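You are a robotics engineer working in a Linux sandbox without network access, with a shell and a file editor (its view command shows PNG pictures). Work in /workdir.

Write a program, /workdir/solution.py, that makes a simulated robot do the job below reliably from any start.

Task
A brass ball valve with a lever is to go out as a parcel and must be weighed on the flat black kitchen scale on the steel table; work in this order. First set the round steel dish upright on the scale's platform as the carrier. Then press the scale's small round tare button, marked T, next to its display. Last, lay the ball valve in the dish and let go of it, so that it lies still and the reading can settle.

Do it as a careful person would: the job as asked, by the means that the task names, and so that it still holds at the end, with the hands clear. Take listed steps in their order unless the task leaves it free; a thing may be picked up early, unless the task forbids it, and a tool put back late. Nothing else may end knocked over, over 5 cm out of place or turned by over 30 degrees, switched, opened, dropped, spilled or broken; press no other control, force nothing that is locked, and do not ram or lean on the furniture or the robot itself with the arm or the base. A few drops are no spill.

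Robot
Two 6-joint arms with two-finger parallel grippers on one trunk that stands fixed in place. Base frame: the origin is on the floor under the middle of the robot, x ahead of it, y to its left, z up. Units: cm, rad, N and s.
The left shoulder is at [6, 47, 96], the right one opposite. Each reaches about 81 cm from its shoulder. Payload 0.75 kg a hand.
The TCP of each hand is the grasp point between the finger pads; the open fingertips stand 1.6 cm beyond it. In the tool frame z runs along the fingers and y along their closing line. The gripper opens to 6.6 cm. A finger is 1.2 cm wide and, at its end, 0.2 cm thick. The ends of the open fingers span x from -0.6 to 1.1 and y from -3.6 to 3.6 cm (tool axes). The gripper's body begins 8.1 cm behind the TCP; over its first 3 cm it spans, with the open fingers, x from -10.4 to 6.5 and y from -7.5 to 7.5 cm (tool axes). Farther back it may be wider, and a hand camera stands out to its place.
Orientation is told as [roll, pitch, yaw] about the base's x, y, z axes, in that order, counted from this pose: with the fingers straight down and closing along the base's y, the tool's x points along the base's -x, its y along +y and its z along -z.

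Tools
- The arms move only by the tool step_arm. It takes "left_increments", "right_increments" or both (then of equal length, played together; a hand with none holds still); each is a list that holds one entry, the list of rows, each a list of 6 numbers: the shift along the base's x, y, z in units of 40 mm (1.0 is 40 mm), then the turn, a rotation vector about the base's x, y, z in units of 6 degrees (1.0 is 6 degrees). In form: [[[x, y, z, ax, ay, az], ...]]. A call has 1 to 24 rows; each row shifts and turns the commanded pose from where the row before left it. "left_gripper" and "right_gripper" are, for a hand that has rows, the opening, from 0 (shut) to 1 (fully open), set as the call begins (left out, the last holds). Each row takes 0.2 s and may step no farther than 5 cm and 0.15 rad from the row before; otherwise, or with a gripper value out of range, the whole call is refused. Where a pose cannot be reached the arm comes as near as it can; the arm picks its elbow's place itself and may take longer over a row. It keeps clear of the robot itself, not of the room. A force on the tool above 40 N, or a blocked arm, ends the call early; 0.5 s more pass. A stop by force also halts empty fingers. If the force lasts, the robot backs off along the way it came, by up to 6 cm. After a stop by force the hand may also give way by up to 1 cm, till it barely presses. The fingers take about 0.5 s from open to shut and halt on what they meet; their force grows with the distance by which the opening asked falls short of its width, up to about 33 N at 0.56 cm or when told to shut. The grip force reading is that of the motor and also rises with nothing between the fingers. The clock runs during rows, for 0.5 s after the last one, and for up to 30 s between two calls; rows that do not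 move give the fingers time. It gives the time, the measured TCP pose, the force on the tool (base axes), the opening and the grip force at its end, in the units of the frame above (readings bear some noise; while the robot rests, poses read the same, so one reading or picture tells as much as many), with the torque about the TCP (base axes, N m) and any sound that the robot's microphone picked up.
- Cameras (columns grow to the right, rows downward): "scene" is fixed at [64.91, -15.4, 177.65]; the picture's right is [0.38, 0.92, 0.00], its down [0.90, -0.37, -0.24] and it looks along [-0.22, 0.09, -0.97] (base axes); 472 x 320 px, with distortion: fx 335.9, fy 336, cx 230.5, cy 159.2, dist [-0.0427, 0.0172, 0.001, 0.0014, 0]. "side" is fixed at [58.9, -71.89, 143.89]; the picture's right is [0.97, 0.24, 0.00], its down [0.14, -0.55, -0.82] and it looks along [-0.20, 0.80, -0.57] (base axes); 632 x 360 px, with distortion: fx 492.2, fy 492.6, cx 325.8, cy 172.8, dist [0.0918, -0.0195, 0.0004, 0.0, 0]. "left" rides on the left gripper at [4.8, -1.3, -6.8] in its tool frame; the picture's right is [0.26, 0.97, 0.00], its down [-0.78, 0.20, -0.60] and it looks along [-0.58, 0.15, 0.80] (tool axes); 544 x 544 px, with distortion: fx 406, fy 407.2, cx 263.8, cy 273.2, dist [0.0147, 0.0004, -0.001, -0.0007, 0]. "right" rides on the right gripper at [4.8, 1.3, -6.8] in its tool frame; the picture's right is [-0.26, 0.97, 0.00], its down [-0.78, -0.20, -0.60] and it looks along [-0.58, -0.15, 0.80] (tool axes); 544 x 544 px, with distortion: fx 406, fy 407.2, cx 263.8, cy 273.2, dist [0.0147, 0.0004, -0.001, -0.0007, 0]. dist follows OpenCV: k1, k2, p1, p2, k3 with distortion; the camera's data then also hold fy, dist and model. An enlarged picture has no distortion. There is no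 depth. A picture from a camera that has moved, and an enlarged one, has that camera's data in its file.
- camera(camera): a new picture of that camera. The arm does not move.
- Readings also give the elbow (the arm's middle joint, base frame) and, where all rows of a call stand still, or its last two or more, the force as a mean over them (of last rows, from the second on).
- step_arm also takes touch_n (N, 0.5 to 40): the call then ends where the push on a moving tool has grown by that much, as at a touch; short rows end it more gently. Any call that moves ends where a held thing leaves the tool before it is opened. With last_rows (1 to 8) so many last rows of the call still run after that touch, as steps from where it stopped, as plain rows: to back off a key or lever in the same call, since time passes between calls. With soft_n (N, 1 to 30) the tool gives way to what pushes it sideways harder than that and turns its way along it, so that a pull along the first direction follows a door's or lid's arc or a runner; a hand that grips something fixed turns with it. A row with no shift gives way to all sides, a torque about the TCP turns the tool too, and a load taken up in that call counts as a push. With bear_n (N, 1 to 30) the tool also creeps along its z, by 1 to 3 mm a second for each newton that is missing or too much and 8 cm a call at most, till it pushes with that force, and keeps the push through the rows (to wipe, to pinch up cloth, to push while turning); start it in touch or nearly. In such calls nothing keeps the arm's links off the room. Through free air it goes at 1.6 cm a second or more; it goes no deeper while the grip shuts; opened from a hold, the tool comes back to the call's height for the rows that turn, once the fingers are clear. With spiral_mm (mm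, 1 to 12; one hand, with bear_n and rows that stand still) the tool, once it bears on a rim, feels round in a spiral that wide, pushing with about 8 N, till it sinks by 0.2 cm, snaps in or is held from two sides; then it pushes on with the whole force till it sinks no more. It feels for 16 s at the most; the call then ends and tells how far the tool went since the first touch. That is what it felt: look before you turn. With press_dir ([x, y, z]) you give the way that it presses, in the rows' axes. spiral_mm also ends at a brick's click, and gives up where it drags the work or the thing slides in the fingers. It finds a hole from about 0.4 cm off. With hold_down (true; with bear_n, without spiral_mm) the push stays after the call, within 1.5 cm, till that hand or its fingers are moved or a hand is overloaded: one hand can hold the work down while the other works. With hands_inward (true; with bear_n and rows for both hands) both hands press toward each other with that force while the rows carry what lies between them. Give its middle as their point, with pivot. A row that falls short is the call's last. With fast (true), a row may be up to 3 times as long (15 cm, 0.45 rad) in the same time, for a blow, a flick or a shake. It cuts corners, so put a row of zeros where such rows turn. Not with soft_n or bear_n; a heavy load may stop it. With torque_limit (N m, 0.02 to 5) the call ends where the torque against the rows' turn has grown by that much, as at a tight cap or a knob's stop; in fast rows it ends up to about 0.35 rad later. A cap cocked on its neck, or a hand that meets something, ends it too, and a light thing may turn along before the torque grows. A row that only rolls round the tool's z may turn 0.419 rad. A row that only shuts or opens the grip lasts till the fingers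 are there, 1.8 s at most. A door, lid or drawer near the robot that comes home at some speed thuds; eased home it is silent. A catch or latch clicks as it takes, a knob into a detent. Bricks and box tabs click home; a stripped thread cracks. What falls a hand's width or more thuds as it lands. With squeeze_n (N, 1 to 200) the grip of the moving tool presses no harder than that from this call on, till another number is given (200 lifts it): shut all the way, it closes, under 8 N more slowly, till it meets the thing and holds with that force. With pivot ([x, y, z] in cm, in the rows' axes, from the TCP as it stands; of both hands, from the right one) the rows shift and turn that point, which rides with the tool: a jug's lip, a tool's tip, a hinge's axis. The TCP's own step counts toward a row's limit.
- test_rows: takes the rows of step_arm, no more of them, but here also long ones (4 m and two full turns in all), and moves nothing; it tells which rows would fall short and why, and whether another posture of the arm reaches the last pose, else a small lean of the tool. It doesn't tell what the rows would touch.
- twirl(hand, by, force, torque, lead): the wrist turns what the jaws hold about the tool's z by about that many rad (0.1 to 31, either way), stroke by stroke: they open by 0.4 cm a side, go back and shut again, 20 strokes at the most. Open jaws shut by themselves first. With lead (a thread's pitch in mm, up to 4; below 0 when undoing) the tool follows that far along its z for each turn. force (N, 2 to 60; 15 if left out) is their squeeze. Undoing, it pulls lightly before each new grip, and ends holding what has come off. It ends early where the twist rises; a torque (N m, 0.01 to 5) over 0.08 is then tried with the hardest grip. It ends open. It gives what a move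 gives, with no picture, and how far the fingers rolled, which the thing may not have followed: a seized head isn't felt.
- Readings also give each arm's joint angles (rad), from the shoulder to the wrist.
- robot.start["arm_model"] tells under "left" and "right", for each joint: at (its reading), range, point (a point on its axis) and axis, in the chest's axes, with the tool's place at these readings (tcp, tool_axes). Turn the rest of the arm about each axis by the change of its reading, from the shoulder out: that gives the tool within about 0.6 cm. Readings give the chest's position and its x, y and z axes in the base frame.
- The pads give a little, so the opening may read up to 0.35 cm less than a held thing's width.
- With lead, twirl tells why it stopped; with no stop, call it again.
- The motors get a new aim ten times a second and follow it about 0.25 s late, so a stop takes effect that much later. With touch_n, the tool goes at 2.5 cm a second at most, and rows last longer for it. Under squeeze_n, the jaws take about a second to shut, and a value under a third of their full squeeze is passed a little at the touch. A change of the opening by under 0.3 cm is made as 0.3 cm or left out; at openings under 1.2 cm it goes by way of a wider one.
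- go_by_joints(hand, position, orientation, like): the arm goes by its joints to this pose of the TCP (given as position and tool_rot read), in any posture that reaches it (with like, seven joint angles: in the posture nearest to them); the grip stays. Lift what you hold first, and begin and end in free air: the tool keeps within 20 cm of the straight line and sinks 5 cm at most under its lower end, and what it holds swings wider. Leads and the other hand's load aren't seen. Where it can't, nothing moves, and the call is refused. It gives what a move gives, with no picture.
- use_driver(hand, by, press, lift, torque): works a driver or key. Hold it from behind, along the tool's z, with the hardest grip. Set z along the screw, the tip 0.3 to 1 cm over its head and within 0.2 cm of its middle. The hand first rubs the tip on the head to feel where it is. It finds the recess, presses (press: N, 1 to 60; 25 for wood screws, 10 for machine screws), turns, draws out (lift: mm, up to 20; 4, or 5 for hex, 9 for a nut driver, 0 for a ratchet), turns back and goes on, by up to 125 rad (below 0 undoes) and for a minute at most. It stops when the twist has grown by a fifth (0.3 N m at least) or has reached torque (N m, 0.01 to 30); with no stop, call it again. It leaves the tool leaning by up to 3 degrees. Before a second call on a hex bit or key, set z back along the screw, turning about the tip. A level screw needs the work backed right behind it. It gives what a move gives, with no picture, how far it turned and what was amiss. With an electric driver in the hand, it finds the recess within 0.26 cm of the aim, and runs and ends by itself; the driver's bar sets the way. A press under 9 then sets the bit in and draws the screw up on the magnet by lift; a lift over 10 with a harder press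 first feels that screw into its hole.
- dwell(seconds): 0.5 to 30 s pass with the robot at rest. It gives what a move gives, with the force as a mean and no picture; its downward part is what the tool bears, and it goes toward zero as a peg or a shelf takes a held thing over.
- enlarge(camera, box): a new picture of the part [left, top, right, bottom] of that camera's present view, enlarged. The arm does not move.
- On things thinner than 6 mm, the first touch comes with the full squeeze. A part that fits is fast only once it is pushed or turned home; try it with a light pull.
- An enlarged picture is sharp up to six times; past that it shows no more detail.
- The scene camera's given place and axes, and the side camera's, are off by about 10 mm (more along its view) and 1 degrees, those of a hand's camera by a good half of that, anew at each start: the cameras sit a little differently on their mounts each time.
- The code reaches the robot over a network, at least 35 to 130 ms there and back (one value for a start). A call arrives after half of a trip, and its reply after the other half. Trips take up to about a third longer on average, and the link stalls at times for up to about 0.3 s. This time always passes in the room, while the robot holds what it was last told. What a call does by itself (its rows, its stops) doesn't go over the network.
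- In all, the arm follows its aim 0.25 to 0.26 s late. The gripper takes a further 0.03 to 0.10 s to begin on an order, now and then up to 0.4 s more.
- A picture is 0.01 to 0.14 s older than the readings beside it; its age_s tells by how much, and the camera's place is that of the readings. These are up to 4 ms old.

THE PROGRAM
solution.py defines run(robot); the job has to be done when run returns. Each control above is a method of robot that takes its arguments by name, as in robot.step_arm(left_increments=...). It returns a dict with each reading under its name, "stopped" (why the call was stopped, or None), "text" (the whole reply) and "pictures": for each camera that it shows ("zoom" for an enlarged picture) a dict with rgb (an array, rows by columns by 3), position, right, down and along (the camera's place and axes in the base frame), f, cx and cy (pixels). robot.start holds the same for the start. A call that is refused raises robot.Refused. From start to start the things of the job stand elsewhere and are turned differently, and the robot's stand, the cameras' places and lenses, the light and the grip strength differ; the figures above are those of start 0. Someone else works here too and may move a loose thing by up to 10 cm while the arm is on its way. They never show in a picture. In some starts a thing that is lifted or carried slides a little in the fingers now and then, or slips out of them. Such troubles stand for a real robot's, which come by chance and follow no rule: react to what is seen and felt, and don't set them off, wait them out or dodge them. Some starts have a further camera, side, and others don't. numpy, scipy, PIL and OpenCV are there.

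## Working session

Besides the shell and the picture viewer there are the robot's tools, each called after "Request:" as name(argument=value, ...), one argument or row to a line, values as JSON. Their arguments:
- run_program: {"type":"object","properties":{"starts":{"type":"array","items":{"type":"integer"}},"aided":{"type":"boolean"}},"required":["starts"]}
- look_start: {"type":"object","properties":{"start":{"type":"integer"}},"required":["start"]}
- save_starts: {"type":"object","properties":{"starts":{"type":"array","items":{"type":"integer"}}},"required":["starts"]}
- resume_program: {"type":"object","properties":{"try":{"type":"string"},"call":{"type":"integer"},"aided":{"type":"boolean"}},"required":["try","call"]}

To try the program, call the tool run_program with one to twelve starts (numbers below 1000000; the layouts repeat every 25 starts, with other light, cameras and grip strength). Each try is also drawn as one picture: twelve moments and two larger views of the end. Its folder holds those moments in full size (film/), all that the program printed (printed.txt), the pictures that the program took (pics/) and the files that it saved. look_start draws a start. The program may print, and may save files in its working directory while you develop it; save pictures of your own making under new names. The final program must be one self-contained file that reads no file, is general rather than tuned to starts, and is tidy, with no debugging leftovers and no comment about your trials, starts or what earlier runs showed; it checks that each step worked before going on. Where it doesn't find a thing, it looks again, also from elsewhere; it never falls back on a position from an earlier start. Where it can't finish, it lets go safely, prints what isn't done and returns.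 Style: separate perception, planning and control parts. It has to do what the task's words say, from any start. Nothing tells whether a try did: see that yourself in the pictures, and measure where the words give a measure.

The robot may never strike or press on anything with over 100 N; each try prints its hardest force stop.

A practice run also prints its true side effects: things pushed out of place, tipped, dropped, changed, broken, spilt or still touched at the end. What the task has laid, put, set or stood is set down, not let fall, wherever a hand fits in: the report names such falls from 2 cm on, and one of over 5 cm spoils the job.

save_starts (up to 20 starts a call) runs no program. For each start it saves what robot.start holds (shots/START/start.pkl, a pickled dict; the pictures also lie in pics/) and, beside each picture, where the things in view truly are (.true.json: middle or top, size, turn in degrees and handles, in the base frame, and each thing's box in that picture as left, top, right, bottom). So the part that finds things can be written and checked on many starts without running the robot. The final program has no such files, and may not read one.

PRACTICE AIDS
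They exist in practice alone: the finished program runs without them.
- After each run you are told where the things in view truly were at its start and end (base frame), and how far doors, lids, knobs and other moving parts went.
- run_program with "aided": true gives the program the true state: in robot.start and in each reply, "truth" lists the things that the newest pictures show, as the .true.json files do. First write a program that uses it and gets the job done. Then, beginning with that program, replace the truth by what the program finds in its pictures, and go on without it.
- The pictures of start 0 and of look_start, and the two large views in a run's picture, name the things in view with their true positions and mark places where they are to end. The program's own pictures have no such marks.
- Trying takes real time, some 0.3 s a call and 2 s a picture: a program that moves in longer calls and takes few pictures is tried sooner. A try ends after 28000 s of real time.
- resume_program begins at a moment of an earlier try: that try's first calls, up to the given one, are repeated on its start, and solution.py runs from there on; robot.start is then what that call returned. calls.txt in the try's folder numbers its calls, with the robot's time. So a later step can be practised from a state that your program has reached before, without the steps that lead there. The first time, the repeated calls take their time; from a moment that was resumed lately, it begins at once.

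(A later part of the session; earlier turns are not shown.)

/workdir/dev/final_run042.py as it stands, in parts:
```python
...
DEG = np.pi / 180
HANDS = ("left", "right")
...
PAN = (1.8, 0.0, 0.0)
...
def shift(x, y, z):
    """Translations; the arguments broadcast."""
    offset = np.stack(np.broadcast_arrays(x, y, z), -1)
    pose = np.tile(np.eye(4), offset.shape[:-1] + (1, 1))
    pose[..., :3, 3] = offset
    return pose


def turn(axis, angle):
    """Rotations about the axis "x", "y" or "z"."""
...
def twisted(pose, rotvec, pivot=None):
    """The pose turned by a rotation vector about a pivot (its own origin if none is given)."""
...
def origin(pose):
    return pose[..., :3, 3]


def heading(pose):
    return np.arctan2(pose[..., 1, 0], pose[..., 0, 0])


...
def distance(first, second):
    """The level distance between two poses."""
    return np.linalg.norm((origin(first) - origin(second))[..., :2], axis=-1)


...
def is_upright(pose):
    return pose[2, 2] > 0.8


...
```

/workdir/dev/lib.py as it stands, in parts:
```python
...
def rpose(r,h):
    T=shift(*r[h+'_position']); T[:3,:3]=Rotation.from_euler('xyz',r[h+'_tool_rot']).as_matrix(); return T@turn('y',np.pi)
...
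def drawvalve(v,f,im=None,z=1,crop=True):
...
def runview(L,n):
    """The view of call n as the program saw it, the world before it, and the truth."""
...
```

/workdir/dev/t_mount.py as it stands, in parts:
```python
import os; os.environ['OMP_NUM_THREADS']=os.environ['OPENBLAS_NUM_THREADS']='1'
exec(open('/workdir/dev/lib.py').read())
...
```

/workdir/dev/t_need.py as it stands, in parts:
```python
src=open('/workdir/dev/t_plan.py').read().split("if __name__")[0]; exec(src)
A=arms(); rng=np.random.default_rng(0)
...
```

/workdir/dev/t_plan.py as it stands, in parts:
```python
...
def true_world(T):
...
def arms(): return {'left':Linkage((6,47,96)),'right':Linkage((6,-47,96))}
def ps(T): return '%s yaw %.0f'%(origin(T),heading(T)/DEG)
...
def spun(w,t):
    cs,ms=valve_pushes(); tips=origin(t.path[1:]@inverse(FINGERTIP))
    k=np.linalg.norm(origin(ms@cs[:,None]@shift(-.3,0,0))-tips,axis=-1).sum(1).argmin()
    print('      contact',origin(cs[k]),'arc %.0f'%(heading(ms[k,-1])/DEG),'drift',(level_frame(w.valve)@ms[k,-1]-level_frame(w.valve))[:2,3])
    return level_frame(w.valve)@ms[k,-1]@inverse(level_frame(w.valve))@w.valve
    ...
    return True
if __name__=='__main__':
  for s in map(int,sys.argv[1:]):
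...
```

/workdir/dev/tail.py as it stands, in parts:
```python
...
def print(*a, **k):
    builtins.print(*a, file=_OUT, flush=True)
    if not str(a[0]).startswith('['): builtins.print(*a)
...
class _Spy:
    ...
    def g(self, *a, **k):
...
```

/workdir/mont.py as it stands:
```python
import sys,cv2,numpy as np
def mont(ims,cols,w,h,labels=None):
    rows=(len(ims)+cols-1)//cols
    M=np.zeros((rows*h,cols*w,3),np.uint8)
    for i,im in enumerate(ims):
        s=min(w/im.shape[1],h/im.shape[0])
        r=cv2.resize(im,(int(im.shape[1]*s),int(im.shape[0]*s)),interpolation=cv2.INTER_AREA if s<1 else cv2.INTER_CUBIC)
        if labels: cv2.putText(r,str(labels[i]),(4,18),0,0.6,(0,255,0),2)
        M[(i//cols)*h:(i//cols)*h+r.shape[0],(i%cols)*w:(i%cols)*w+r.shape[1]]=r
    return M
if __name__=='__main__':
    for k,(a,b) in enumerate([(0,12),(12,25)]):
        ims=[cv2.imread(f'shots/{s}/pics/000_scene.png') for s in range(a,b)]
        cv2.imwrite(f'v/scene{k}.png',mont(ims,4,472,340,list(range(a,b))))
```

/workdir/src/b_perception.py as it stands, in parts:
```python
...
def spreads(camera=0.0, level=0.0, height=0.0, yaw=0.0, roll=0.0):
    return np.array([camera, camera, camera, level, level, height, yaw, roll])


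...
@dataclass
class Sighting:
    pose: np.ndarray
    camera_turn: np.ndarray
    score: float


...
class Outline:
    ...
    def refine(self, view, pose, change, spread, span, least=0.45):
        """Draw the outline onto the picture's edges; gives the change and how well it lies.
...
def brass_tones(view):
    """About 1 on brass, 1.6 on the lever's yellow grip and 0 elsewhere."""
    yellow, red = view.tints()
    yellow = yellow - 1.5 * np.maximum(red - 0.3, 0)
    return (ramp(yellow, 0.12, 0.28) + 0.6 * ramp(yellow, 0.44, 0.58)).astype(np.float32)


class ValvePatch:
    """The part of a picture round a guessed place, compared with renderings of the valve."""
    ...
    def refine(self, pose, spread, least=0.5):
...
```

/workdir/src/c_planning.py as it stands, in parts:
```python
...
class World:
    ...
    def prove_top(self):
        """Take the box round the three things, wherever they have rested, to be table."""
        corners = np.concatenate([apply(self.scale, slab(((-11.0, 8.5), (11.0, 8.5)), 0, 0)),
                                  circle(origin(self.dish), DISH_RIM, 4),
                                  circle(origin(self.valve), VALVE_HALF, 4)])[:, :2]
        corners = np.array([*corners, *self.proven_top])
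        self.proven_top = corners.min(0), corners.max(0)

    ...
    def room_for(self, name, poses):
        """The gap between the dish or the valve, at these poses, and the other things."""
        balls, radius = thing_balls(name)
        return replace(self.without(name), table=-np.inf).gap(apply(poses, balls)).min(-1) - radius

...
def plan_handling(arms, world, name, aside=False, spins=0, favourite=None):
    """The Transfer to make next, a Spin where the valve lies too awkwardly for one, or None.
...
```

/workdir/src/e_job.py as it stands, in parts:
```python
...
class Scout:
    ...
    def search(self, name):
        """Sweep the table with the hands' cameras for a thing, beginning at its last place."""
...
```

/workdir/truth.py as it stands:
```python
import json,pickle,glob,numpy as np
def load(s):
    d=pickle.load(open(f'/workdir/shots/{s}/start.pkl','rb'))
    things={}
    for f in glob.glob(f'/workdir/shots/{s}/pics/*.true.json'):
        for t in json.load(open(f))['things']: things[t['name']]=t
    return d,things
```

```bash
cd /workdir && for s in 23 15 18; do echo "=== $s"; grep -n "plan_handling(valve\|follow(valve\|Setback\|> spin\|> take.*valve\|sight(valve.*True\|!!" runs/046_start$s/trace.txt | sed 's/  */ /g; s/, view, /,/; s/Sighting//; s/cam \[0. 0. 0.\] //; s/ tilt 0//g' | cut -c1-220 | head -24; done
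```

```text
=== 23
78: !! heard 79 click
89:[86 163s] plan_handling(valve (False, 0)) -> Transfer(right Grip(valve at [ 3.49 -0.06 0.92] lean 56 askew -10 open 6.6) to [47.01 1.75 86.51] yaw -75 final False cost 9.9) (5.3s)
92:[88 175s] sight(valve,True, None) -> ([65.91 4.06 87.15] yaw -118 cam [ 0.39 -0.48 1.75] score 0.88) (0.4s) | true [65.4, 3.3, 87.2] yaw -120.0
93:[88 175s] plan_handling(valve (False, 0, 'right')) -> Transfer(right Grip(valve at [ 3.57 -0.07 0.84] lean 60 askew -10 open 6.6) to [47.01 1.75 86.51] yaw -75 final False cost 10.3) (4.7s)
94:[88 175s] > take(right, Grip(valve at [ 3.57 -0.07 0.84] lean 60 askew -10 open 6.6))
96:[90 182s] follow(valve, right) RAISED | true [73.7, 7.3, 87.2] yaw -140.0
97:Setback: the valve is not where it was seen
103:[92 188s] plan_handling(valve (False, 0)) -> None (3.3s)
106:[94 196s] sight(valve,True, None) -> ([74.56 8.32 86.56] yaw -138 cam [ 0.14 -0.58 1.38] score 0.95) (0.4s) | true [73.7, 7.3, 87.2] yaw -140.0
107:[94 196s] plan_handling(valve (False, 0, 'left')) -> None (3.7s)
108:Setback: no hand can take the valve where it is
114:[96 205s] plan_handling(valve (False, 0)) -> None (3.6s)
117:[98 213s] sight(valve,True, None) -> ([74.62 8.39 86.55] yaw -137 cam [ 0.23 -0.62 1.54] score 0.94) (0.3s) | true [73.7, 7.3, 87.2] yaw -140.0
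118:[98 213s] plan_handling(valve (False, 0, 'left')) -> None (3.6s)
119:Setback: no hand can take the valve where it is
125:[100 221s] plan_handling(valve (False, 0)) -> None (3.5s)
128:[102 230s] sight(valve,True, None) -> ([74.37 8.06 86.63] yaw -138 cam [ 0.01 -0.56 0.5 ] score 0.94) (0.4s) | true [73.7, 7.3, 87.2] yaw -140.0
129:[102 230s] plan_handling(valve (False, 0, 'left')) -> None (3.4s)
130:Setback: no hand can take the valve where it is
136:[104 238s] plan_handling(valve (False, 0)) -> None (2.7s)
139:[106 246s] sight(valve,True, None) -> ([74.56 8.23 86.51] yaw -138 cam [ 0.43 -0.44 0.99] score 0.94) (0.4s) | true [73.7, 7.3, 87.2] yaw -140.0
140:[106 246s] plan_handling(valve (False, 0, 'left')) -> None (3.5s)
141:Setback: no hand can take the valve where it is
147:[108 254s] plan_handling(valve (False, 0)) -> None (3.4s)
=== 15
52: !! heard 57 click
63:[64 112s] plan_handling(valve (False, 0)) -> Spin(right [-4.55 0. -0.2 ] -> [-3.4 2.22 -0.2 ] lean 49 cost 5.4) (2.8s)
68:[68 122s] sight(valve,True, None) -> ([ 74.83 -15.78 86.73] yaw 39 cam [-0.05 1.25 1.9 ] score 0.89) (0.5s) | true [74.1, -15.7, 87.2] yaw 42.0
69:[68 122s] plan_handling(valve (False, 0, 'right')) -> Spin(right [-4.55 -0. -0.2 ] -> [-3.4 2.22 -0.2 ] lean 49 cost 5.7) (4.0s)
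70:[68 122s] > spin(right, 7..[-4.25 2.45 1.18] yaw 165 tilt 49)
73:[71 130s] follow(valve, right) -> [ 0.5 -0.94 0. ] yaw 0 (0.1s) [ 75.33 -16.72 86.84] yaw 40| true [74.1, -15.7, 87.2] yaw 42.0
75:[73 132s] follow(valve, right) -> [ 0.02 -0.29 0. ] yaw 0 (0.1s) [ 75.35 -17.01 86.78] yaw 37| true [74.1, -15.7, 87.2] yaw 42.0
85:[79 146s] plan_handling(valve (False, 1)) -> Transfer(right Grip(valve at [-3.24 0. 0.58] lean 49 askew 0 open 6.6) to [43.08 -0.55 86.4 ] yaw -15 final False cost 5.6) (2.0s)
90:[83 155s] sight(valve,True, None) -> ([ 74.98 -15.57 86.98] yaw 21 cam [-0.24 1.31 0.19] score 0.95) (0.4s) | true [74.9, -14.5, 87.2] yaw 23.0
91:[83 155s] plan_handling(valve (False, 1, 'right')) -> Transfer(right Grip(valve at [-3.3 0.06 0.54] lean 56 askew -10 open 6.6) to [43.08 -0.55 86.4 ] yaw -15 final False cost 4.3) (2.1s)
92:[83 155s] > take(right, Grip(valve at [-3.3 0.06 0.54] lean 56 askew -10 open 6.6))
94:[85 160s] follow(valve, right) -> [-0.1 -0.45 0. ] yaw 0 (0.2s) [ 74.88 -16.02 86.76] yaw 20| true [74.9, -14.5, 87.2] yaw 23.0
96:[87 162s] follow(valve, right) -> [ 0.05 -0.15 0. ] yaw 0 (0.1s) [ 74.93 -16.17 86.57] yaw 18| true [74.9, -14.5, 87.2] yaw 23.0
112:[109 196s] plan_handling(valve (False, 1)) -> Transfer(left Grip(valve at [-2.93 0. 0.65] lean 21 askew 0 open 6.6) to [54.73 15.82 89.44] yaw 10 final True cost 0.7) (1.7s)
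115:[111 202s] sight(valve,True, None) -> ([43.93 0.73 86.41] yaw -13 cam [0.79 0.02 1.12] score 0.98) (0.4s) | true [43.4, 0.7, 87.2] yaw -12.0
116:[111 202s] plan_handling(valve (False, 1, 'left')) -> Transfer(left Grip(valve at [-2.93 0. 0.65] lean 21 askew 0 open 6.6) to [54.74 15.67 89.44] yaw 0 final True cost 0.5) (1.7s)
117:[111 202s] > take(left, Grip(valve at [-2.93 0. 0.65] lean 21 askew 0 open 6.6))
119:[113 207s] follow(valve, left) RAISED | true [40.3, -7.9, 87.2] yaw 12.0
120:Setback: the valve is not where it was seen
126:[115 211s] plan_handling(valve (False, 1)) -> Transfer(right Grip(valve at [-3.01 0. 0.65] lean 28 askew 0 open 6.6) to [41.08 1.45 86.4 ] yaw 0 final False cost 0.4) (4.5s)
129:[117 220s] sight(valve,True, None) -> ([40.32 -7.68 86.42] yaw 11 cam [ 0.39 -0. 0.14] score 0.99) (0.4s) | true [40.3, -7.9, 87.2] yaw 12.0
130:[117 220s] plan_handling(valve (False, 1, 'right')) -> Transfer(right Grip(valve at [-3.01 0. 0.65] lean 28 askew 0 open 6.6) to [41.08 1.45 86.4 ] yaw 0 final False cost 0.4) (4.7s)
131:[117 220s] > take(right, Grip(valve at [-3.01 0. 0.65] lean 28 askew 0 open 6.6))
133:[119 228s] follow(valve, right) -> [-0.21 -1.07 0. ] yaw 0 (0.1s) [40.11 -8.75 86.41] yaw 10| true [40.3, -7.9, 87.2] yaw 12.0
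=== 18
52: !! heard 53 click
63:[60 110s] plan_handling(valve (False, 0)) -> Transfer(right Grip(valve at [3.04 0.06 1.03] lean 49 askew 20 open 6.6) to [42.16 7.16 86.5 ] yaw -90 final False cost 4.4) (2.0s)
68:[64 120s] sight(valve,True, None) -> ([63.37 -4.05 86.62] yaw 165 cam [ 2.25 -1.61 1.21] score 0.91) (0.3s) | true [62.6, -5.3, 87.2] yaw 162.0
69:[64 120s] plan_handling(valve (False, 0, 'right')) -> Transfer(right Grip(valve at [2.68 0.09 1.03] lean 49 askew 30 open 6.6) to [42.16 7.16 86.5 ] yaw -90 final False cost 5.4) (1.5s)
70:[64 120s] > take(right, Grip(valve at [2.68 0.09 1.03] lean 49 askew 30 open 6.6))
72:[66 124s] follow(valve, right) RAISED | true [67.2, -0.5, 87.2] yaw 173.0
73:Setback: the valve is not where it was seen
79:[68 129s] plan_handling(valve (False, 0)) -> Transfer(right Grip(valve at [2.82 0.17 0.92] lean 56 askew 30 open 6.6) to [42.16 7.16 86.5 ] yaw -75 final False cost 10.0) (4.6s)
84:[72 140s] sight(valve,True, None) -> ([67.05 0.36 86.92] yaw 177 cam [ 1.43 -0.98 1.57] score 0.91) (0.4s) | true [67.2, -0.5, 87.2] yaw 173.0
85:[72 140s] plan_handling(valve (False, 0, 'right')) -> Transfer(left Grip(valve at [ 3.19 -0.12 0.92] lean 56 askew -20 open 6.6) to [38.16 5.16 86.5 ] yaw -150 final False cost 8.6) (5.2s)
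87:[73 151s] > take(left, Grip(valve at [ 3.19 -0.12 0.92] lean 56 askew -20 open 6.6))
89:[75 156s] follow(valve, left) -> [-0.74 -0.53 0. ] yaw 0 (0.2s) [66.32 -0.16 87.01] yaw -161| true [67.2, -0.5, 87.2] yaw 173.0
91:[77 159s] follow(valve, left) -> [-0.09 -0.05 0. ] yaw 0 (0.1s) [66.22 -0.22 87.16] yaw -167| true [67.2, -0.5, 87.2] yaw 173.0
92: !! out of reach at call 78
94:Setback: the left arm was held up: out of reach
100:[81 169s] plan_handling(valve (False, 0)) -> Transfer(right Grip(valve at [2.82 0.17 0.92] lean 56 askew 30 open 6.6) to [42.16 7.16 86.5 ] yaw -75 final False cost 10.1) (5.8s)
105:[85 182s] sight(valve,True, None) -> ([66.82 0.04 86.86] yaw 176 cam [ 0.65 -0.66 1.02] score 0.91) (0.5s) | true [67.2, -0.5, 87.2] yaw 173.0
106:[85 182s] plan_handling(valve (False, 0, 'right')) -> Spin(left [ 3.3 -1.62 -0.2 ] -> [ 3.89 0.44 -0.2 ] lean 54 cost 7.1) (5.7s)
108:[86 193s] > spin(left, 7..[ 4.6 -0.25 1.1 ] yaw -44 tilt 54)
111:[89 201s] follow(valve, left) -> [-0.39 -0.4 0. ] yaw 0 (0.1s) [66.43 -0.36 86.8 ] yaw 171| true [67.2, -0.5, 87.2] yaw 173.0
113:[91 203s] follow(valve, left) -> [ 0.12 -0.14 0. ] yaw 0 (0.2s) [66.55 -0.5 86.61] yaw 171| true [67.2, -0.5, 87.2] yaw 173.0
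123:[97 217s] plan_handling(valve (False, 1)) -> Transfer(right Grip(valve at [3.49 0.06 0.92] lean 56 askew 10 open 6.6) to [42.16 7.16 86.5 ] yaw -75 final False cost 5.9) (2.5s)
128:[101 227s] sight(valve,True, None) -> ([66.31 -0.47 86.97] yaw -166 cam [ 0.55 -0.33 1.36] score 0.90) (0.3s) | true [67.1, -0.9, 87.2] yaw -170.0
129:[101 227s] plan_handling(valve (False, 1, 'right')) -> Transfer(right Grip(valve at [3.49 0.06 0.92] lean 56 askew 10 open 6.6) to [42.16 7.16 86.5 ] yaw -75 final False cost 5.3) (2.5s)
```

```bash
cd /workdir && cat > dev/t_mc2.py <<'EOF'
import os; os.environ['OMP_NUM_THREADS']=os.environ['OPENBLAS_NUM_THREADS']='1'
src=open('/workdir/dev/t_plan.py').read().split("if __name__")[0]; exec(src)
from multiprocessing import Pool
import io,contextlib
def reachable(A,w,aside=False):
    w=replace(w); log=''
    for spins in range(4):
        t=plan_handling(A,w,'valve',aside,spins)
        if not t: return False,log
        if isinstance(t,Spin): w.valve=spun(w,t); log+=' spin%.0f'%t.cost; continue
        return True,log+' take%.0f'%t.cost
    return False,log
def case(k):
    rng=np.random.default_rng(k); s=k%25; d,T=load(s); w=true_world(T); A=arms(); name='valve'
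    old=w.dish; w.dish=w.scale@shift(*PAN)
    for _ in range(200):
        a=rng.uniform(0,2*np.pi); r=rng.uniform(5,10)
        p=shift(r*np.cos(a),r*np.sin(a),0)@w.valve@turn('z',rng.uniform(-.45,.45))
        room=w.room_for('valve',p)
        far=min(distance(p,shift(*x.shoulder)) for x in A.values())
        if room>1.0 and p[0,3]>36: break
    w.valve=p; w.prove_top()
    if far<71: return k,'near',''
    with contextlib.redirect_stdout(io.StringIO()):
        ok,log=reachable(A,w)
        if ok: return k,'ok','%s far %.1f %s'%(ps(p),far,log)
        ok2,log2=reachable(A,replace(w,dish=old),True)
        ok3,log3=reachable(A,replace(w,bottle=None)) if not ok2 else (False,'')
    return k,'DISH' if ok2 else 'BOTTLE' if ok3 else 'FAIL','%s far %.1f room %.1f %s | %s | %s'%(ps(p),far,room,log,log2,log3)
if __name__=='__main__':
    ks=range(*map(int,sys.argv[1].split('-')))
    from collections import Counter; c=Counter()
    with Pool(2) as P:
        for k,res,txt in P.imap(case,ks):
            c[res]+=1
            if res.isupper(): print(k,'layout',k%25,res,txt,flush=True)
    print(c)
EOF
(time timeout 570 python dev/t_mc2.py 0-400) 2>&1 | tail -50
```

```text
3 layout 3 FAIL [ 80.31 -14.23  86.75] yaw 62 far 81.2 room 13.6  |  | 
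13 layout 13 FAIL [ 81.43 -24.47  86.75] yaw 99 far 78.7 room 3.9  |  | 
15 layout 15 FAIL [ 81.65 -13.52  86.75] yaw 24 far 82.7 room 9.5  |  | 
32 layout 7 FAIL [72.   -1.06 86.75] yaw 119 far 80.4 room 5.9  |  | 
40 layout 15 FAIL [ 81.97 -12.61  86.75] yaw 64 far 83.4 room 10.0  |  | 
53 layout 3 FAIL [ 83.57 -16.8   86.75] yaw 37 far 83.2 room 12.3  |  | 
65 layout 15 FAIL [ 81.36 -13.47  86.75] yaw 36 far 82.5 room 9.1  |  | 
82 layout 7 FAIL [77.07 -7.84 86.75] yaw 110 far 81.1 room 13.1  |  | 
88 layout 13 FAIL [77.61 -9.3  86.75] yaw 93 far 80.9 room 9.3  |  | 
98 layout 23 FAIL [74.08  0.09 86.75] yaw -142 far 82.7 room 10.1  |  | 
113 layout 13 FAIL [ 80.5  -15.03  86.75] yaw 65 far 81.1 room 12.7  |  | 
132 layout 7 FAIL [73.44 -0.65 86.75] yaw 138 far 81.8 room 6.6  |  | 
153 layout 3 BOTTLE [ 82.09 -20.46  86.75] yaw 26 far 80.6 room 8.9  spin20 |  spin20 |  take19
157 layout 7 DISH [70.03 -1.43 86.75] yaw 146 far 78.6 room 3.2  |  spin16 take12 | 
171 layout 21 FAIL [73.23 -3.22 86.75] yaw -10 far 80.2 room 6.3  spin18 |  spin18 |  spin18
173 layout 23 FAIL [72.25  6.43 86.75] yaw -131 far 77.7 room 4.0  |  | 
174 layout 24 BOTTLE [ 79.85 -35.28  86.75] yaw -30 far 74.8 room 4.0  spin16 spin16 spin23 spin19 |  spin16 spin16 spin23 spin19 |  spin5 take5
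182 layout 7 FAIL [71.12 -2.01 86.75] yaw 124 far 79.2 room 5.0  |  | 
188 layout 13 FAIL [ 82.38 -12.62  86.75] yaw 100 far 83.8 room 14.8  |  | 
215 layout 15 BOTTLE [ 78.53 -18.48  86.75] yaw 67 far 77.9 room 3.4  |  |  take19
315 layout 15 FAIL [ 81.6  -11.21  86.75] yaw 36 far 83.6 room 11.2  |  | 
328 layout 3 FAIL [ 81.22 -20.44  86.75] yaw 60 far 79.8 room 7.7  spin16 spin21 spin20 |  spin16 spin21 spin20 |  spin16 spin20
332 layout 7 FAIL [73.83 -1.27 86.75] yaw 114 far 81.8 room 7.9  |  | 
340 layout 15 BOTTLE [ 77.55 -19.62  86.75] yaw 47 far 76.6 room 1.7  |  |  take7
363 layout 13 FAIL [ 84.38 -20.41  86.75] yaw 84 far 82.8 room 8.5  |  | 
365 layout 15 FAIL [76.5  -7.73 86.75] yaw 20 far 80.7 room 13.7  spin20 |  spin20 |  spin20
371 layout 21 FAIL [73.38 -3.85 86.75] yaw -17 far 80.0 room 6.6  spin18 spin19 |  spin18 spin19 |  spin18 spin19
373 layout 23 FAIL [72.55  0.52 86.75] yaw -105 far 81.2 room 6.9  |  | 
388 layout 13 FAIL [78.59 -8.82 86.75] yaw 98 far 82.0 room 9.6  |  | 
Counter({'near': 247, 'ok': 124, 'FAIL': 24, 'BOTTLE': 4, 'DISH': 1})

real	4m59.450s
user	9m28.984s
sys	0m17.836s
```

```bash
cd /workdir && cat dev/pics.py; ls runs/046_start18/pics | head -60
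```

```text
import sys,glob,cv2,os
sys.path.insert(0,'/workdir')
from mont import mont
r=sys.argv[1]; pat=sys.argv[2:] 
fs=sorted(glob.glob(f'/workdir/runs/{r}*/pics/*.png'))
fs=[f for f in fs if not os.path.basename(f).startswith('000') and (not pat or any(p in os.path.basename(f) for p in pat))]
n=len(fs); cols=2 if n<=4 else 3 if n<=9 else 4 if n<=12 else 5
w=1500//cols
cv2.imwrite('/workdir/v/p.png',mont([cv2.imread(f) for f in fs],cols,w,w,[os.path.basename(f)[:-4] for f in fs]))
000_left.json
000_left.png
000_right.json
000_right.png
000_scene.json
000_scene.png
000_side.json
000_side.png
004_scene.json
004_scene.png
005_left.json
005_left.png
007_right.json
007_right.png
010_left.json
010_left.png
014_right.json
014_right.png
017_scene.json
017_scene.png
018_side.json
018_side.png
019_scene.json
019_scene.png
020_left.json
020_left.png
021_right.json
021_right.png
024_left.json
024_left.png
028_left.json
028_left.png
030_left.json
030_left.png
038_left.json
038_left.png
056_scene.json
056_scene.png
058_left.json
058_left.png
062_left.json
062_left.png
076_zoom.json
076_zoom.png
077_scene.json
077_scene.png
080_right.json
080_right.png
082_right.json
082_right.png
085_right.json
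085_right.png
087_scene.json
087_scene.png
090_right.json
090_right.png
092_right.json
092_right.png
096_left.json
096_left.png
```

```bash
cd /workdir && cat > dev/t_d.py <<'EOF'
src=open('/workdir/dev/t_mc2.py').read().split("if __name__")[0]; exec(src)
for s,x,y,yaw in ((23,73.7,7.3,-140),(23,74.5,8.2,-138),(23,72.25,6.43,-131),(23,69.3,5.5,-120),(23,72.7,-.1,-140),(21,74.7,-7.6,-24)):
    d,T=load(s); w=true_world(T); A=arms(); old=w.dish; w.dish=w.scale@shift(*PAN)
    w.valve=shift(x,y,86.75)@turn('z',yaw*DEG); w.prove_top()
    print(s,x,y,yaw,reachable(A,w),reachable(A,replace(w,dish=old),True))
EOF
python dev/t_d.py; python dev/pics.py 046_start18 096_ 099_ 101_ 10; ls runs/046_start18/pics | tail -n +60 | head -30
```

```text
096_left.png
099_left.json
099_left.png
104_scene.json
104_scene.png
107_right.json
107_right.png
109_right.json
109_right.png
114_left.json
114_left.png
116_left.json
116_left.png
124_scene.json
124_scene.png
126_right.json
126_right.png
128_right.json
128_right.png
131_right.json
131_right.png
133_right.json
133_right.png
135_right.json
135_right.png
158_scene.json
158_scene.png
160_left.json
160_left.png
162_left.jsonTraceback (most recent call last):
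  File "/workdir/dev/t_d.py", line 1, in <module>
    src=open('/workdir/dev/t_mc2.py').read().split("if __name__")[0]; exec(src)
                                                                      ~~~~^^^^^
  File "<string>", line 2
    src=open('/workdir/dev/t_plan.py').read().split("
                                                    ^
SyntaxError: unterminated string literal (detected at line 2)
```

```bash
cd /workdir && sed -i "1s/split(\"if __name__\")\[0\]/rsplit(\"if __name__\",1)[0]/" dev/t_d.py && python dev/t_d.py; python dev/pics.py 046_start18 092_ 096_ 099_ 114_ 116_ 128_
```

```text
23 73.7 7.3 -140 (False, '') (False, '')
23 74.5 8.2 -138 (False, '') (False, '')
23 72.25 6.43 -131 (False, '') (False, '')
23 69.3 5.5 -120 (False, '') (False, '')
23 72.7 -0.1 -140 (False, '') (False, '')
      contact [-4.25  0.   -0.2 ] arc 40 drift [ 0.96 -0.78]
      contact [-4.25  0.   -0.2 ] arc 40 drift [ 0.96 -0.78]
21 74.7 -7.6 -24 (True, ' spin16 take16') (True, ' spin16 take17')
```

View /workdir/v/p.png

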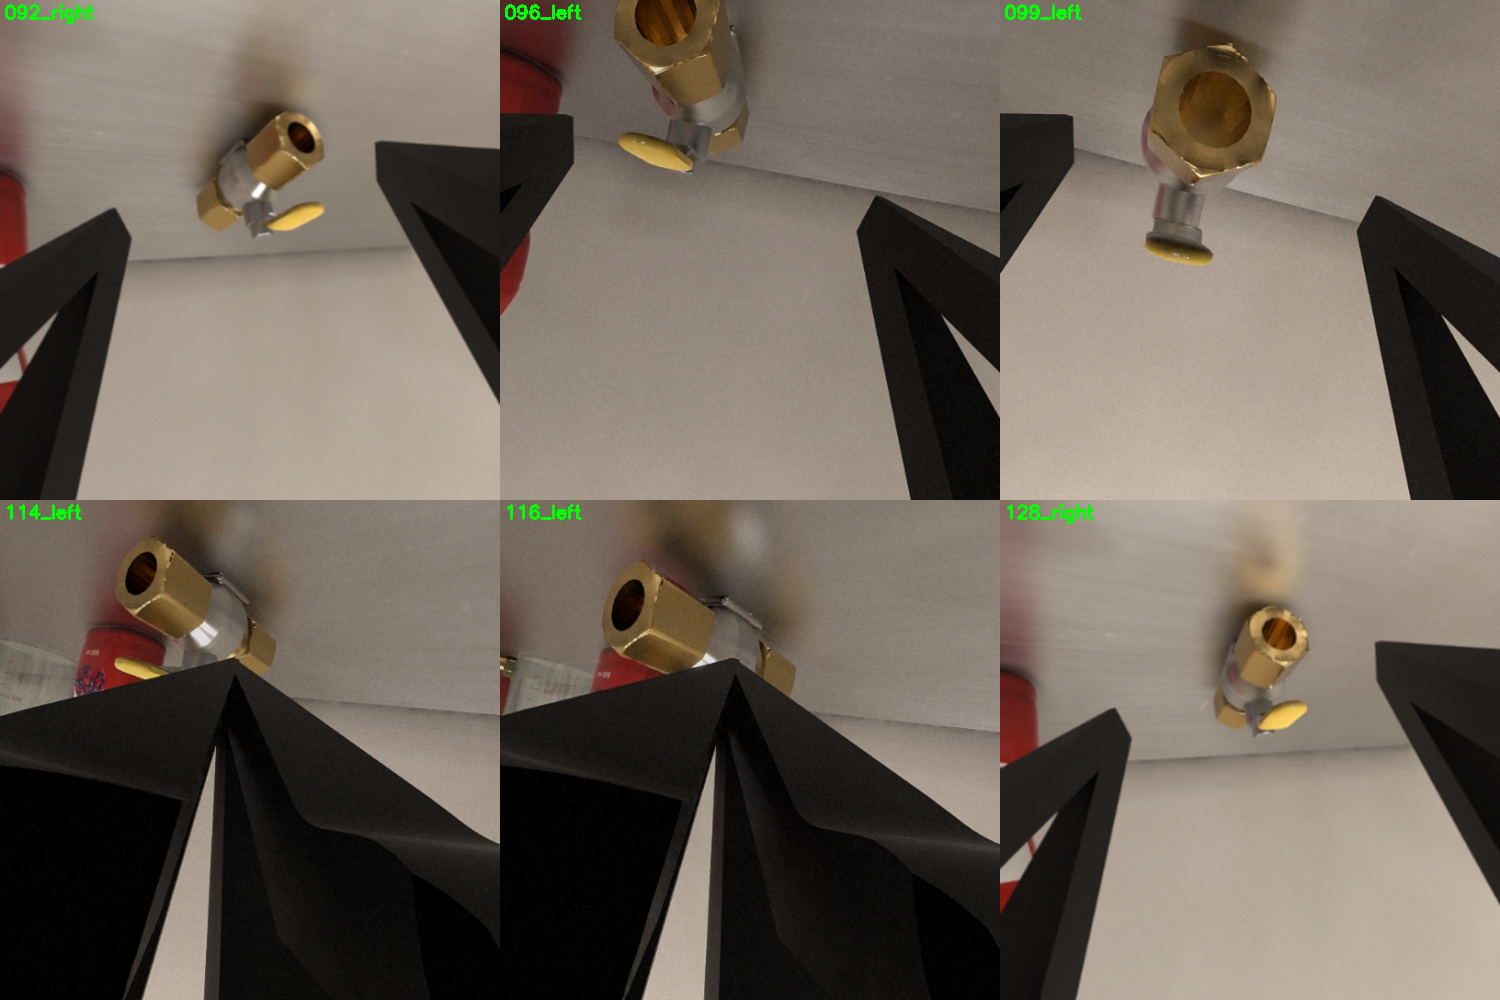

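```bash
cd /workdir && cat > dev/t_yaw.py <<'EOF'
import re,glob,numpy as np
rows=[]
for f in sorted(glob.glob('/workdir/runs/0[234]*/trace.txt')):
    last=None; lean=None; k=0
    for l in open(f):
        m=re.search(r'sight\(valve, view, True.*?\] yaw (-?\d+) tilt (\d+).*true \[.*?\] yaw (-?[\d.]+)',l)
        w=lambda a:(a+180)%360-180
        if m: last=w(float(m[1])-float(m[3]))
        m=re.search(r'> take\(\w+, Grip\(valve.*lean (\d+) askew (-?\d+)',l)
        if m: lean=int(m[1]); k=0
        if '> spin' in l: lean=-1; k=0
        m=re.search(r'follow\(valve, (\w+)\) -> .*?s\) \[.*?\] yaw (-?\d+) tilt (\d+).*true \[.*?\] yaw (-?[\d.]+)',l)
        if m and last is not None and lean is not None:
            rows.append((lean,k,last,w(float(m[2])-float(m[4])),int(m[3]))); k+=1
            if abs(rows[-1][3])>9: print(f.split('/')[3],l[:14],rows[-1])
r=np.array(rows)
for name,sel in (('spin',r[:,0]<0),('lean<30',(r[:,0]>=0)&(r[:,0]<30)),('30-45',(r[:,0]>=30)&(r[:,0]<45)),('>45',r[:,0]>=45)):
    for k in range(3):
        q=r[sel&(r[:,1]==k)&(abs(r[:,2])<20)]
        if len(q): print(name,k,len(q),'before rms %.1f after rms %.1f max %.0f'%(np.sqrt((q[:,2]**2).mean()),np.sqrt((q[:,3]**2).mean()),abs(q[:,3]).max()))
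EOF
python dev/t_yaw.py; sed -n 300,330p src/b_perception.py
```

```text
024_start306 [136 239s]   f (28, 0, 10.0, 13.0, 0)
024_start306 [138 241s]   f (28, 1, 10.0, 17.0, 0)
046_start18 [75 156s]   fo (56, 0, 4.0, 26.0, 0)
046_start18 [77 159s]   fo (56, 1, 4.0, 20.0, 0)
046_start18 [105 235s]   f (56, 1, 4.0, 10.0, 0)
046_start18 [107 237s]   f (56, 2, 4.0, 16.0, 0)
spin 0 18 before rms 2.3 after rms 2.3 max 6
spin 1 17 before rms 2.3 after rms 2.5 max 5
lean<30 0 50 before rms 2.0 after rms 2.2 max 13
lean<30 1 50 before rms 2.0 after rms 2.8 max 17
30-45 0 52 before rms 1.3 after rms 1.3 max 5
30-45 1 52 before rms 1.3 after rms 1.8 max 8
30-45 2 2 before rms 1.6 after rms 2.8 max 4
>45 0 26 before rms 2.4 after rms 5.8 max 26
>45 1 26 before rms 2.4 after rms 5.8 max 20
>45 2 4 before rms 2.9 after rms 9.3 max 16
        warp = np.c_[self.zoom * np.eye(2), -self.zoom * self.corner]
        trust = view.clear * (1 - 0.7 * ramp(view.rgb.min(2), 200, 235) * (tones < 0.5))
        self.tones, self.trust = (
            cv2.pyrDown(cv2.warpAffine(image.astype(np.float32), warp, (self.SIZE, self.SIZE)))
            for image in (tones, trust))

    def render(self, relative):
        image = np.zeros((self.SIZE, self.SIZE), np.float32)
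        parts = [(apply(relative, points), tone) for points, tone in VALVE_PARTS]
        for points, tone in sorted(parts, key=lambda part: -np.linalg.norm(part[0].mean(0))):
            pixels = ((self.view.pinhole(points) - self.corner) * self.zoom).clip(-2000, 2000)
            hull = cv2.convexHull((16 * pixels).astype(np.int32))
            cv2.fillConvexPoly(image, hull, tone, cv2.LINE_8, 4)
        return cv2.pyrDown(image)

    def likeness(self, pose, change, least):
        """How well the valve covers the patch; less, where under the share least of it shows."""
        drawn = self.render(self.view.relative(pose, change))
        near = cv2.GaussianBlur(drawn, (0, 0), 9) > 0.01
        weight = self.trust * np.where(near, 1.0, 0.3)
        shown = (drawn * (self.trust > 0.1)).sum() / (drawn.sum() + 1e-6)
        overlap = 2 * (weight * drawn * self.tones).sum()
        total = (weight * (drawn ** 2 + self.tones ** 2)).sum() + 1e-6
        return min(1, shown / least) * overlap / total

    def slide(self, pose):
        """The pose moved over the table to where it best covers the patch, and its merit."""
        drawn = cv2.pyrDown(self.render(self.view.relative(pose, np.zeros(8))))[12:-12, 12:-12]
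        tones, trust = (cv2.pyrDown(image) for image in (self.tones * self.trust, self.trust))
        merit = (2 * cv2.matchTemplate(tones, drawn, cv2.TM_CCORR)
                 - cv2.matchTemplate(trust, drawn ** 2, cv2.TM_CCORR))
```

```bash
cd /workdir && sed -n 30,60p dev/lib.py; cat dev/t_fv.py | head -50; ls runs | grep -c . ; ls runs/*/log.pkl | wc -l; ls runs/*/log.pkl | sed 's/runs.//; s/_.*//' | uniq -c | tr '\n' ' '; df -h /workdir | tail -1
```

```text
def drawvalve(v,f,im=None,z=1,crop=True):
    if im is None: im=cv2.resize((v.rgb[...,::-1]*(0.6+0.4*v.clear[...,None])).astype(np.uint8),None,fx=z,fy=z,interpolation=cv2.INTER_CUBIC)
    M=v.relative(f.pose,np.r_[f.camera_turn,np.zeros(5)])
    for P,t in VALVE_PARTS:
        h=cv2.convexHull((((v.pinhole(apply(M,P))+.5)*z-.5)*16).clip(-1e5,1e5).astype(np.int32)); cv2.polylines(im,[h],True,(0,255,0) if t else (255,128,0),1,cv2.LINE_AA,4)
    if crop:
        u=(v.pinhole(origin(M))*z).astype(int); r=int(7*z*v.focal[0]/M[2,3]); 
        c=im[max(0,u[1]-r):max(0,u[1]+r),max(0,u[0]-r):max(0,u[0]+r)]
        if c.size: im=c
    return im
def rollof(T): return np.arctan2(T[2,1],T[2,2])
def runview(L,n):
    """The view of call n as the program saw it, the world before it, and the truth."""
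    x=L[n-1][1]; k,p=list(x['pictures'].items())[0]; v=View(p); cam=x['args']['camera']
    if cam in HANDS:
        P=twisted(rpose(x['state'],cam),x['skew'][cam]); v.pose=P@x['mounts'][cam]; v.pivot=origin(P)
        for f in finger_corners(x['state'][cam+'_gripper_width'],(0,5.5)): v=v.covered(apply(P,f.reshape(-1,3)))
    else: v.pose=x['fixed'][cam]@v.pose; v.pivot=origin(v.pose)
    T={}
    for _,y in L[:n]:
        for t in y.get('truth',[]): T[t['name']]=t
    return v,World(**x['world']),T,cam
exec(open('/workdir/dev/t_follow.py').read().split("def cases")[0])
def near(pat,name,reach,loaded=False):
    for r in sorted(glob.glob('/workdir/runs/'+pat)):
        r=r.split('/')[-1]; T={}
        for nm,x in log(r):
            for t in x.get('truth',[]): T[t['name']]=t
            if nm=='camera' and x['args']['camera'] in HANDS and x['world'][name] is not None and x['args']['camera'] in x['mounts'] and bool(x.get('load'))==loaded:
                v,P=handview(x)
                if np.linalg.norm(origin(P)-origin(x['world'][name]))<reach: yield r,x,v,P,dict(T)
if __name__=='__main__':
    ims=[];lab=[];seen=set()
    for r,x,v,P,T in near(sys.argv[1],'valve',9.5):
        last=x['world']['valve']; free=spreads(0.3*DEG,.8,.4,10*DEG,0 if is_upright(last) else 10*DEG)
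        f=ValvePatch(v,brass_tones(v),origin(last)).refine(last,free,.15); t=T['ball valve']
        print(r,x['n'],'score %.2f'%f.score,'moved',origin(f.pose)-origin(last),'%.0f'%((heading(f.pose)-heading(last))/DEG),'true-last',np.array(t['centre'][:2])-origin(last)[:2])
        k=(r,tuple(np.round(origin(last)/4)))
        if f.score<0.78 and k not in seen:
            seen.add(k); ims.append(drawvalve(v,f,crop=False)); ims.append(np.dstack([(brass_tones(v)*150).astype(np.uint8)]*3)); lab+=['%s %d'%(r,x['n'])]*2
    if ims: cv2.imwrite('/workdir/v/p.png',np.vstack([np.hstack([cv2.resize(i,(330,330)) for i in ims[k::2][:4]]) for k in (0,1)])); print(lab[::2])
230
118
      1 003       1 004       1 005       1 006       1 007       1 008       6 009       3 010       4 011      12 012      12 014       8 015       8 016       3 018       1 023       6 024       3 025       8 026       8 027       2 029       3 030       1 032       6 035       5 036       3 041       2 045       8 046 /dev/vda        252G   11G   71G  13% /
```

```bash
cd /workdir && cat > dev/t_fy.py <<'EOF'
exec(open('/workdir/dev/lib.py').read())
def cases(pats):
    for pat in pats:
      for r in sorted(glob.glob('/workdir/runs/'+pat)):
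        r=r.split('/')[-1]; L=log(r)
        for n,(nm,x) in enumerate(L,1):
            if nm=='camera' and x['args']['camera'] in HANDS and x['world']['valve'] is not None and not x.get('load') and x['args']['camera'] in x['mounts']:
                P=twisted(rpose(x['state'],x['args']['camera']),x['skew'][x['args']['camera']])
                if np.linalg.norm(origin(P)-origin(x['world']['valve']))<11 and P[2,3]<94:
                    v,w,T,cam=runview(L,n); yield r,n,v,w,T,P
if __name__=='__main__':
    ims=[]
    for r,n,v,w,T,P in cases(['046_start18']):
        last=w.valve; t=T['ball valve']; out=[]
        tones=brass_tones(v)
        last0=shift(*origin(last))@turn('z',(t['yaw']+2)*DEG)
        for yaw in (10,0):
            f=ValvePatch(v,tones,origin(last)).refine(last0,spreads(.3*DEG,.8,.4,yaw*DEG),.1); out.append(f)
        print(r,n,' | '.join('score %.2f moved %s yawerr %.0f'%(f.score,origin(f.pose)-origin(last),(heading(f.pose)/DEG-t['yaw']+180)%360-180) for f in out))
        if n in (76,78,104,106,108): ims.append(np.vstack([cv2.resize(i,(300,300)) for i in (drawvalve(v,out[0],crop=False),drawvalve(v,out[1],crop=False),np.dstack([(tones*150).astype(np.uint8)]*3))]))
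    cv2.imwrite('/workdir/v/p.png',np.hstack(ims))
EOF
python dev/t_fy.py
```

```text
046_start18 66 score 0.13 moved [1.94 2.32 0.08] yawerr 23 | score 0.13 moved [1.72 1.16 0.15] yawerr 2
046_start18 75 score 0.78 moved [-0.81 -0.52  0.09] yawerr 26 | score 0.88 moved [-1.02 -1.66  0.15] yawerr 2
046_start18 77 score 0.88 moved [-0.14 -0.37  0.15] yawerr 14 | score 0.89 moved [-0.13 -1.14  0.15] yawerr 2
046_start18 91 score 0.83 moved [ 0.16 -0.14 -0.21] yawerr -0 | score 0.83 moved [ 0.22 -0.19 -0.25] yawerr 2
046_start18 103 score 0.89 moved [-0.31  0.54 -0.09] yawerr 6 | score 0.89 moved [-0.39  0.29 -0.08] yawerr 2
046_start18 105 score 0.90 moved [ 0.07  0.36 -0.1 ] yawerr 10 | score 0.90 moved [ 0.12 -0.13 -0.1 ] yawerr 2
046_start18 107 score 0.83 moved [ 0.42  0.34 -0.01] yawerr 14 | score 0.83 moved [ 0.58 -0.41 -0.02] yawerr 2
046_start18 132 score 0.97 moved [-0.16 -0.1  -0.08] yawerr -1 | score 0.94 moved [-0.17 -0.09 -0.07] yawerr 2
046_start18 134 score 0.95 moved [0.01 0.14 0.05] yawerr -1 | score 0.91 moved [ 0.04  0.06 -0.02] yawerr 2Traceback (most recent call last):
  File "/workdir/dev/t_fy.py", line 21, in <module>
    cv2.imwrite('/workdir/v/p.png',np.hstack(ims))
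                                   ~~~~~~~~~^^^^^
    return _nx.concatenate(arrs, 1, dtype=dtype, casting=casting)
           ~~~~~~~~~~~~~~~^^^^^^^^^^^^^^^^^^^^^^^^^^^^^^^^^^^^^^^
ValueError: need at least one array to concatenate
```

```bash
cd /workdir && sed -i 's/(76,78,104,106,108)/(75,77,103,105,107)/' dev/t_fy.py && python dev/t_fy.py >/dev/null
```

```text
(no output)
```

View /workdir/v/p.png

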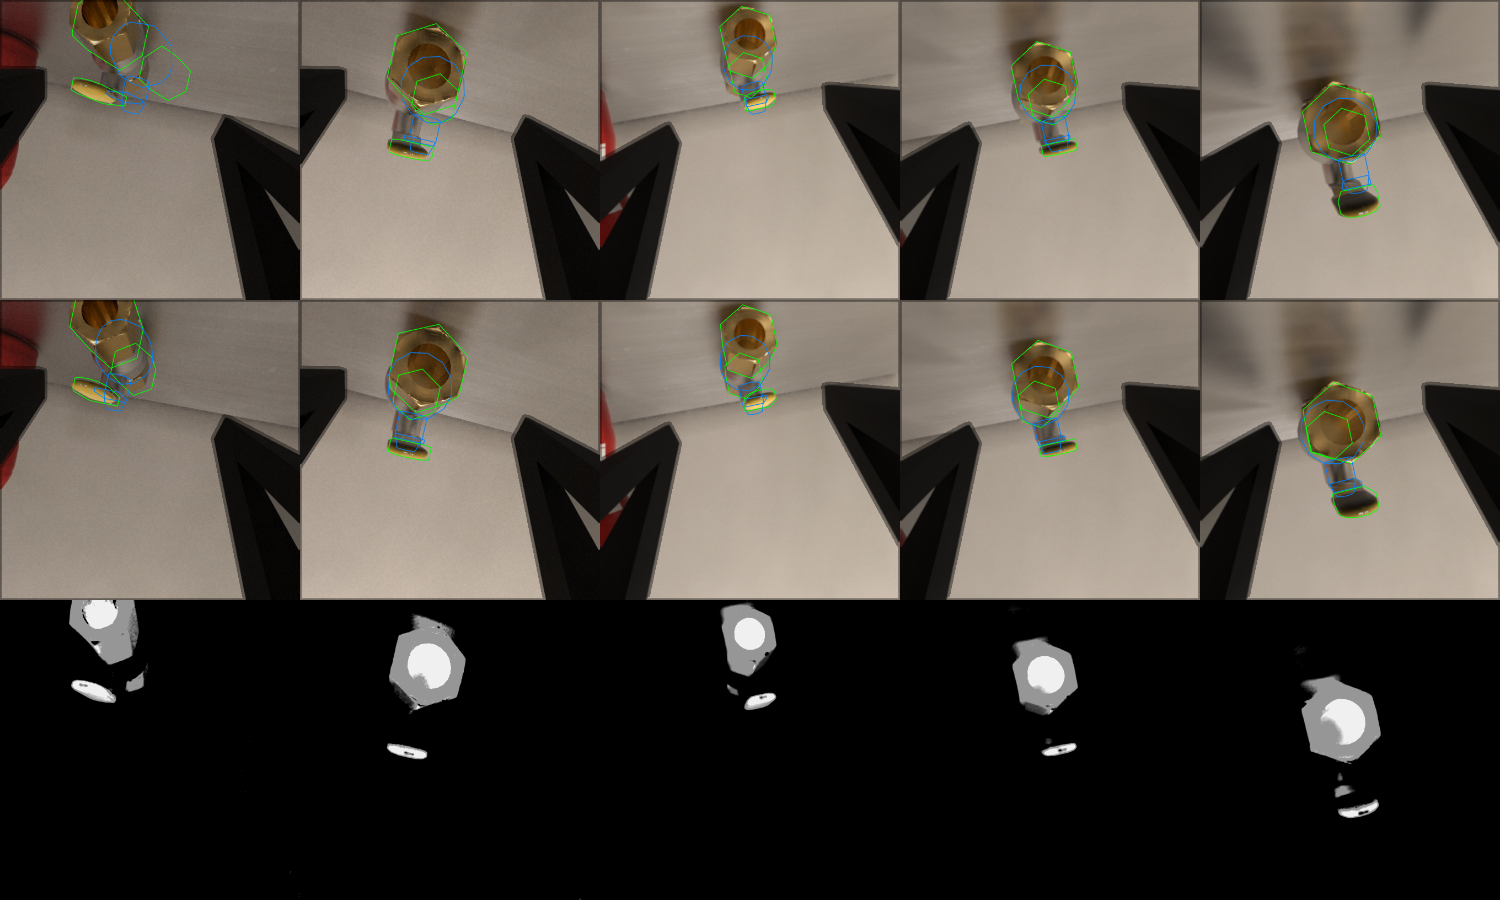

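```bash
cd /workdir && cat > dev/t_fy2.py <<'EOF'
exec(open('/workdir/dev/t_fy.py').read().split("if __name__")[0])
rows=[]
for r,n,v,w,T,P in cases(['02[4-9]_*','03[056]_*','04[156]_*']):
    last=w.valve; tones=brass_tones(v); t=T.get('ball valve')
    out=[ValvePatch(v,tones,origin(last)).refine(last,spreads(.3*DEG,.8,.4,yaw*DEG,0 if is_upright(last) else 10*DEG),.1) for yaw in (10,1,0)]
    off=np.linalg.norm(np.array(t['centre'][:2])-origin(last)[:2]) if t else np.nan
    rows.append([f.score for f in out]+[off]+[(heading(f.pose)-heading(last))/DEG for f in out[:2]])
    if min(rows[-1][:3])<0.82 and max(rows[-1][:3])>0.5: print(r,n,np.array(rows[-1]),is_upright(last))
r=np.array(rows); g=r[:,0]>.76
print(len(r),g.sum(),'mean scores',r[g,:3].mean(0),'min',r[g,:3].min(0),'bad max',r[~g,:3].max(0),'turn rms',np.sqrt((r[g,4:]**2).mean(0)))
EOF
time python dev/t_fy2.py
```

```text
024_start306 136 [0.81 0.81 0.82 0.15 2.62 0.13] True
024_start306 138 [0.78 0.78 0.78 0.72 3.77 0.2 ] True
027_start315 154 [ 0.79  0.78  0.78  2.33 -3.03 -0.14] True
027_start320 103 [ 0.71  0.71  0.7   0.48 -4.34 -0.28] True
027_start320 113 [ 0.71  0.7   0.69  0.52 -4.97 -0.26] TrueTraceback (most recent call last):
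  File "/workdir/dev/t_fy2.py", line 3, in <module>
    for r,n,v,w,T,P in cases(['02[4-9]_*','03[056]_*','04[156]_*']):
                       ~~~~~^^^^^^^^^^^^^^^^^^^^^^^^^^^^^^^^^^^^^^^
  File "<string>", line 5, in cases
  File "<string>", line 14, in log
IndexError: list index out of range

real	0m27.844s
user	0m28.917s
sys	0m6.958s
```

```bash
cd /workdir && sed -i "s#glob.glob('/workdir/runs/'+pat)#glob.glob('/workdir/runs/'+pat+'/log.pkl')#; s#r=r.split('/')\[-1\]; L#r=r.split('/')[-2]; L#" dev/t_fy.py && time python dev/t_fy2.py
```

```text
024_start306 136 [0.81 0.81 0.82 0.15 2.62 0.13] True
024_start306 138 [0.78 0.78 0.78 0.72 3.77 0.2 ] True
027_start315 154 [ 0.79  0.78  0.78  2.33 -3.03 -0.14] True
027_start320 103 [ 0.71  0.71  0.7   0.48 -4.34 -0.28] True
027_start320 113 [ 0.71  0.7   0.69  0.52 -4.97 -0.26] True
036_start415 95 [ 0.81  0.8   0.79  1.12 -3.33 -0.27] True
036_start415 97 [ 0.78  0.78  0.78  1.73 -0.73 -0.12] True
045_start1 31 [0.81 0.8  0.82 2.92 8.28 0.04] True
045_start1 70 [0.83 0.81 0.81 2.53 9.62 0.16] True
045_start1 91 [  0.83   0.79   0.78   1.24 -13.23  -0.14] True
045_start1 94 [  0.84   0.79   0.79   2.25 -12.39  -0.16] True
045_start1 193 [0.82 0.83 0.82 2.79 5.93 0.06] True
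045_start12 59 [ 0.81  0.85  0.86  0.79 -2.2   0.22] True
045_start12 63 [  0.86   0.82   0.81   4.62 -13.4   -0.12] True
045_start12 66 [0.52 0.53 0.5  3.45 5.11 0.04] True
045_start12 85 [ 0.81  0.83  0.84  2.32 10.61  0.09] True
045_start12 108 [ 0.95  0.79  0.79  3.3  17.04  0.46] True
046_start18 75 [   0.78    0.87    0.88    0.88 -337.95    0.18] True
046_start24 72 [ 0.83  0.82  0.82  0.84 -1.98 -0.25] True
046_start3 167 [0.74 0.73 0.74 0.39 0.75 0.05] False
046_start3 179 [ 0.63  0.66  0.66  0.31 -0.6   0.02] False
353 343 mean scores [0.92 0.92 0.92] min [0.78 0.78 0.78] bad max [0.74 0.73 0.74] turn rms [18.43  0.12]
real	1m10.573s
user	1m14.651s
sys	0m17.060s
```

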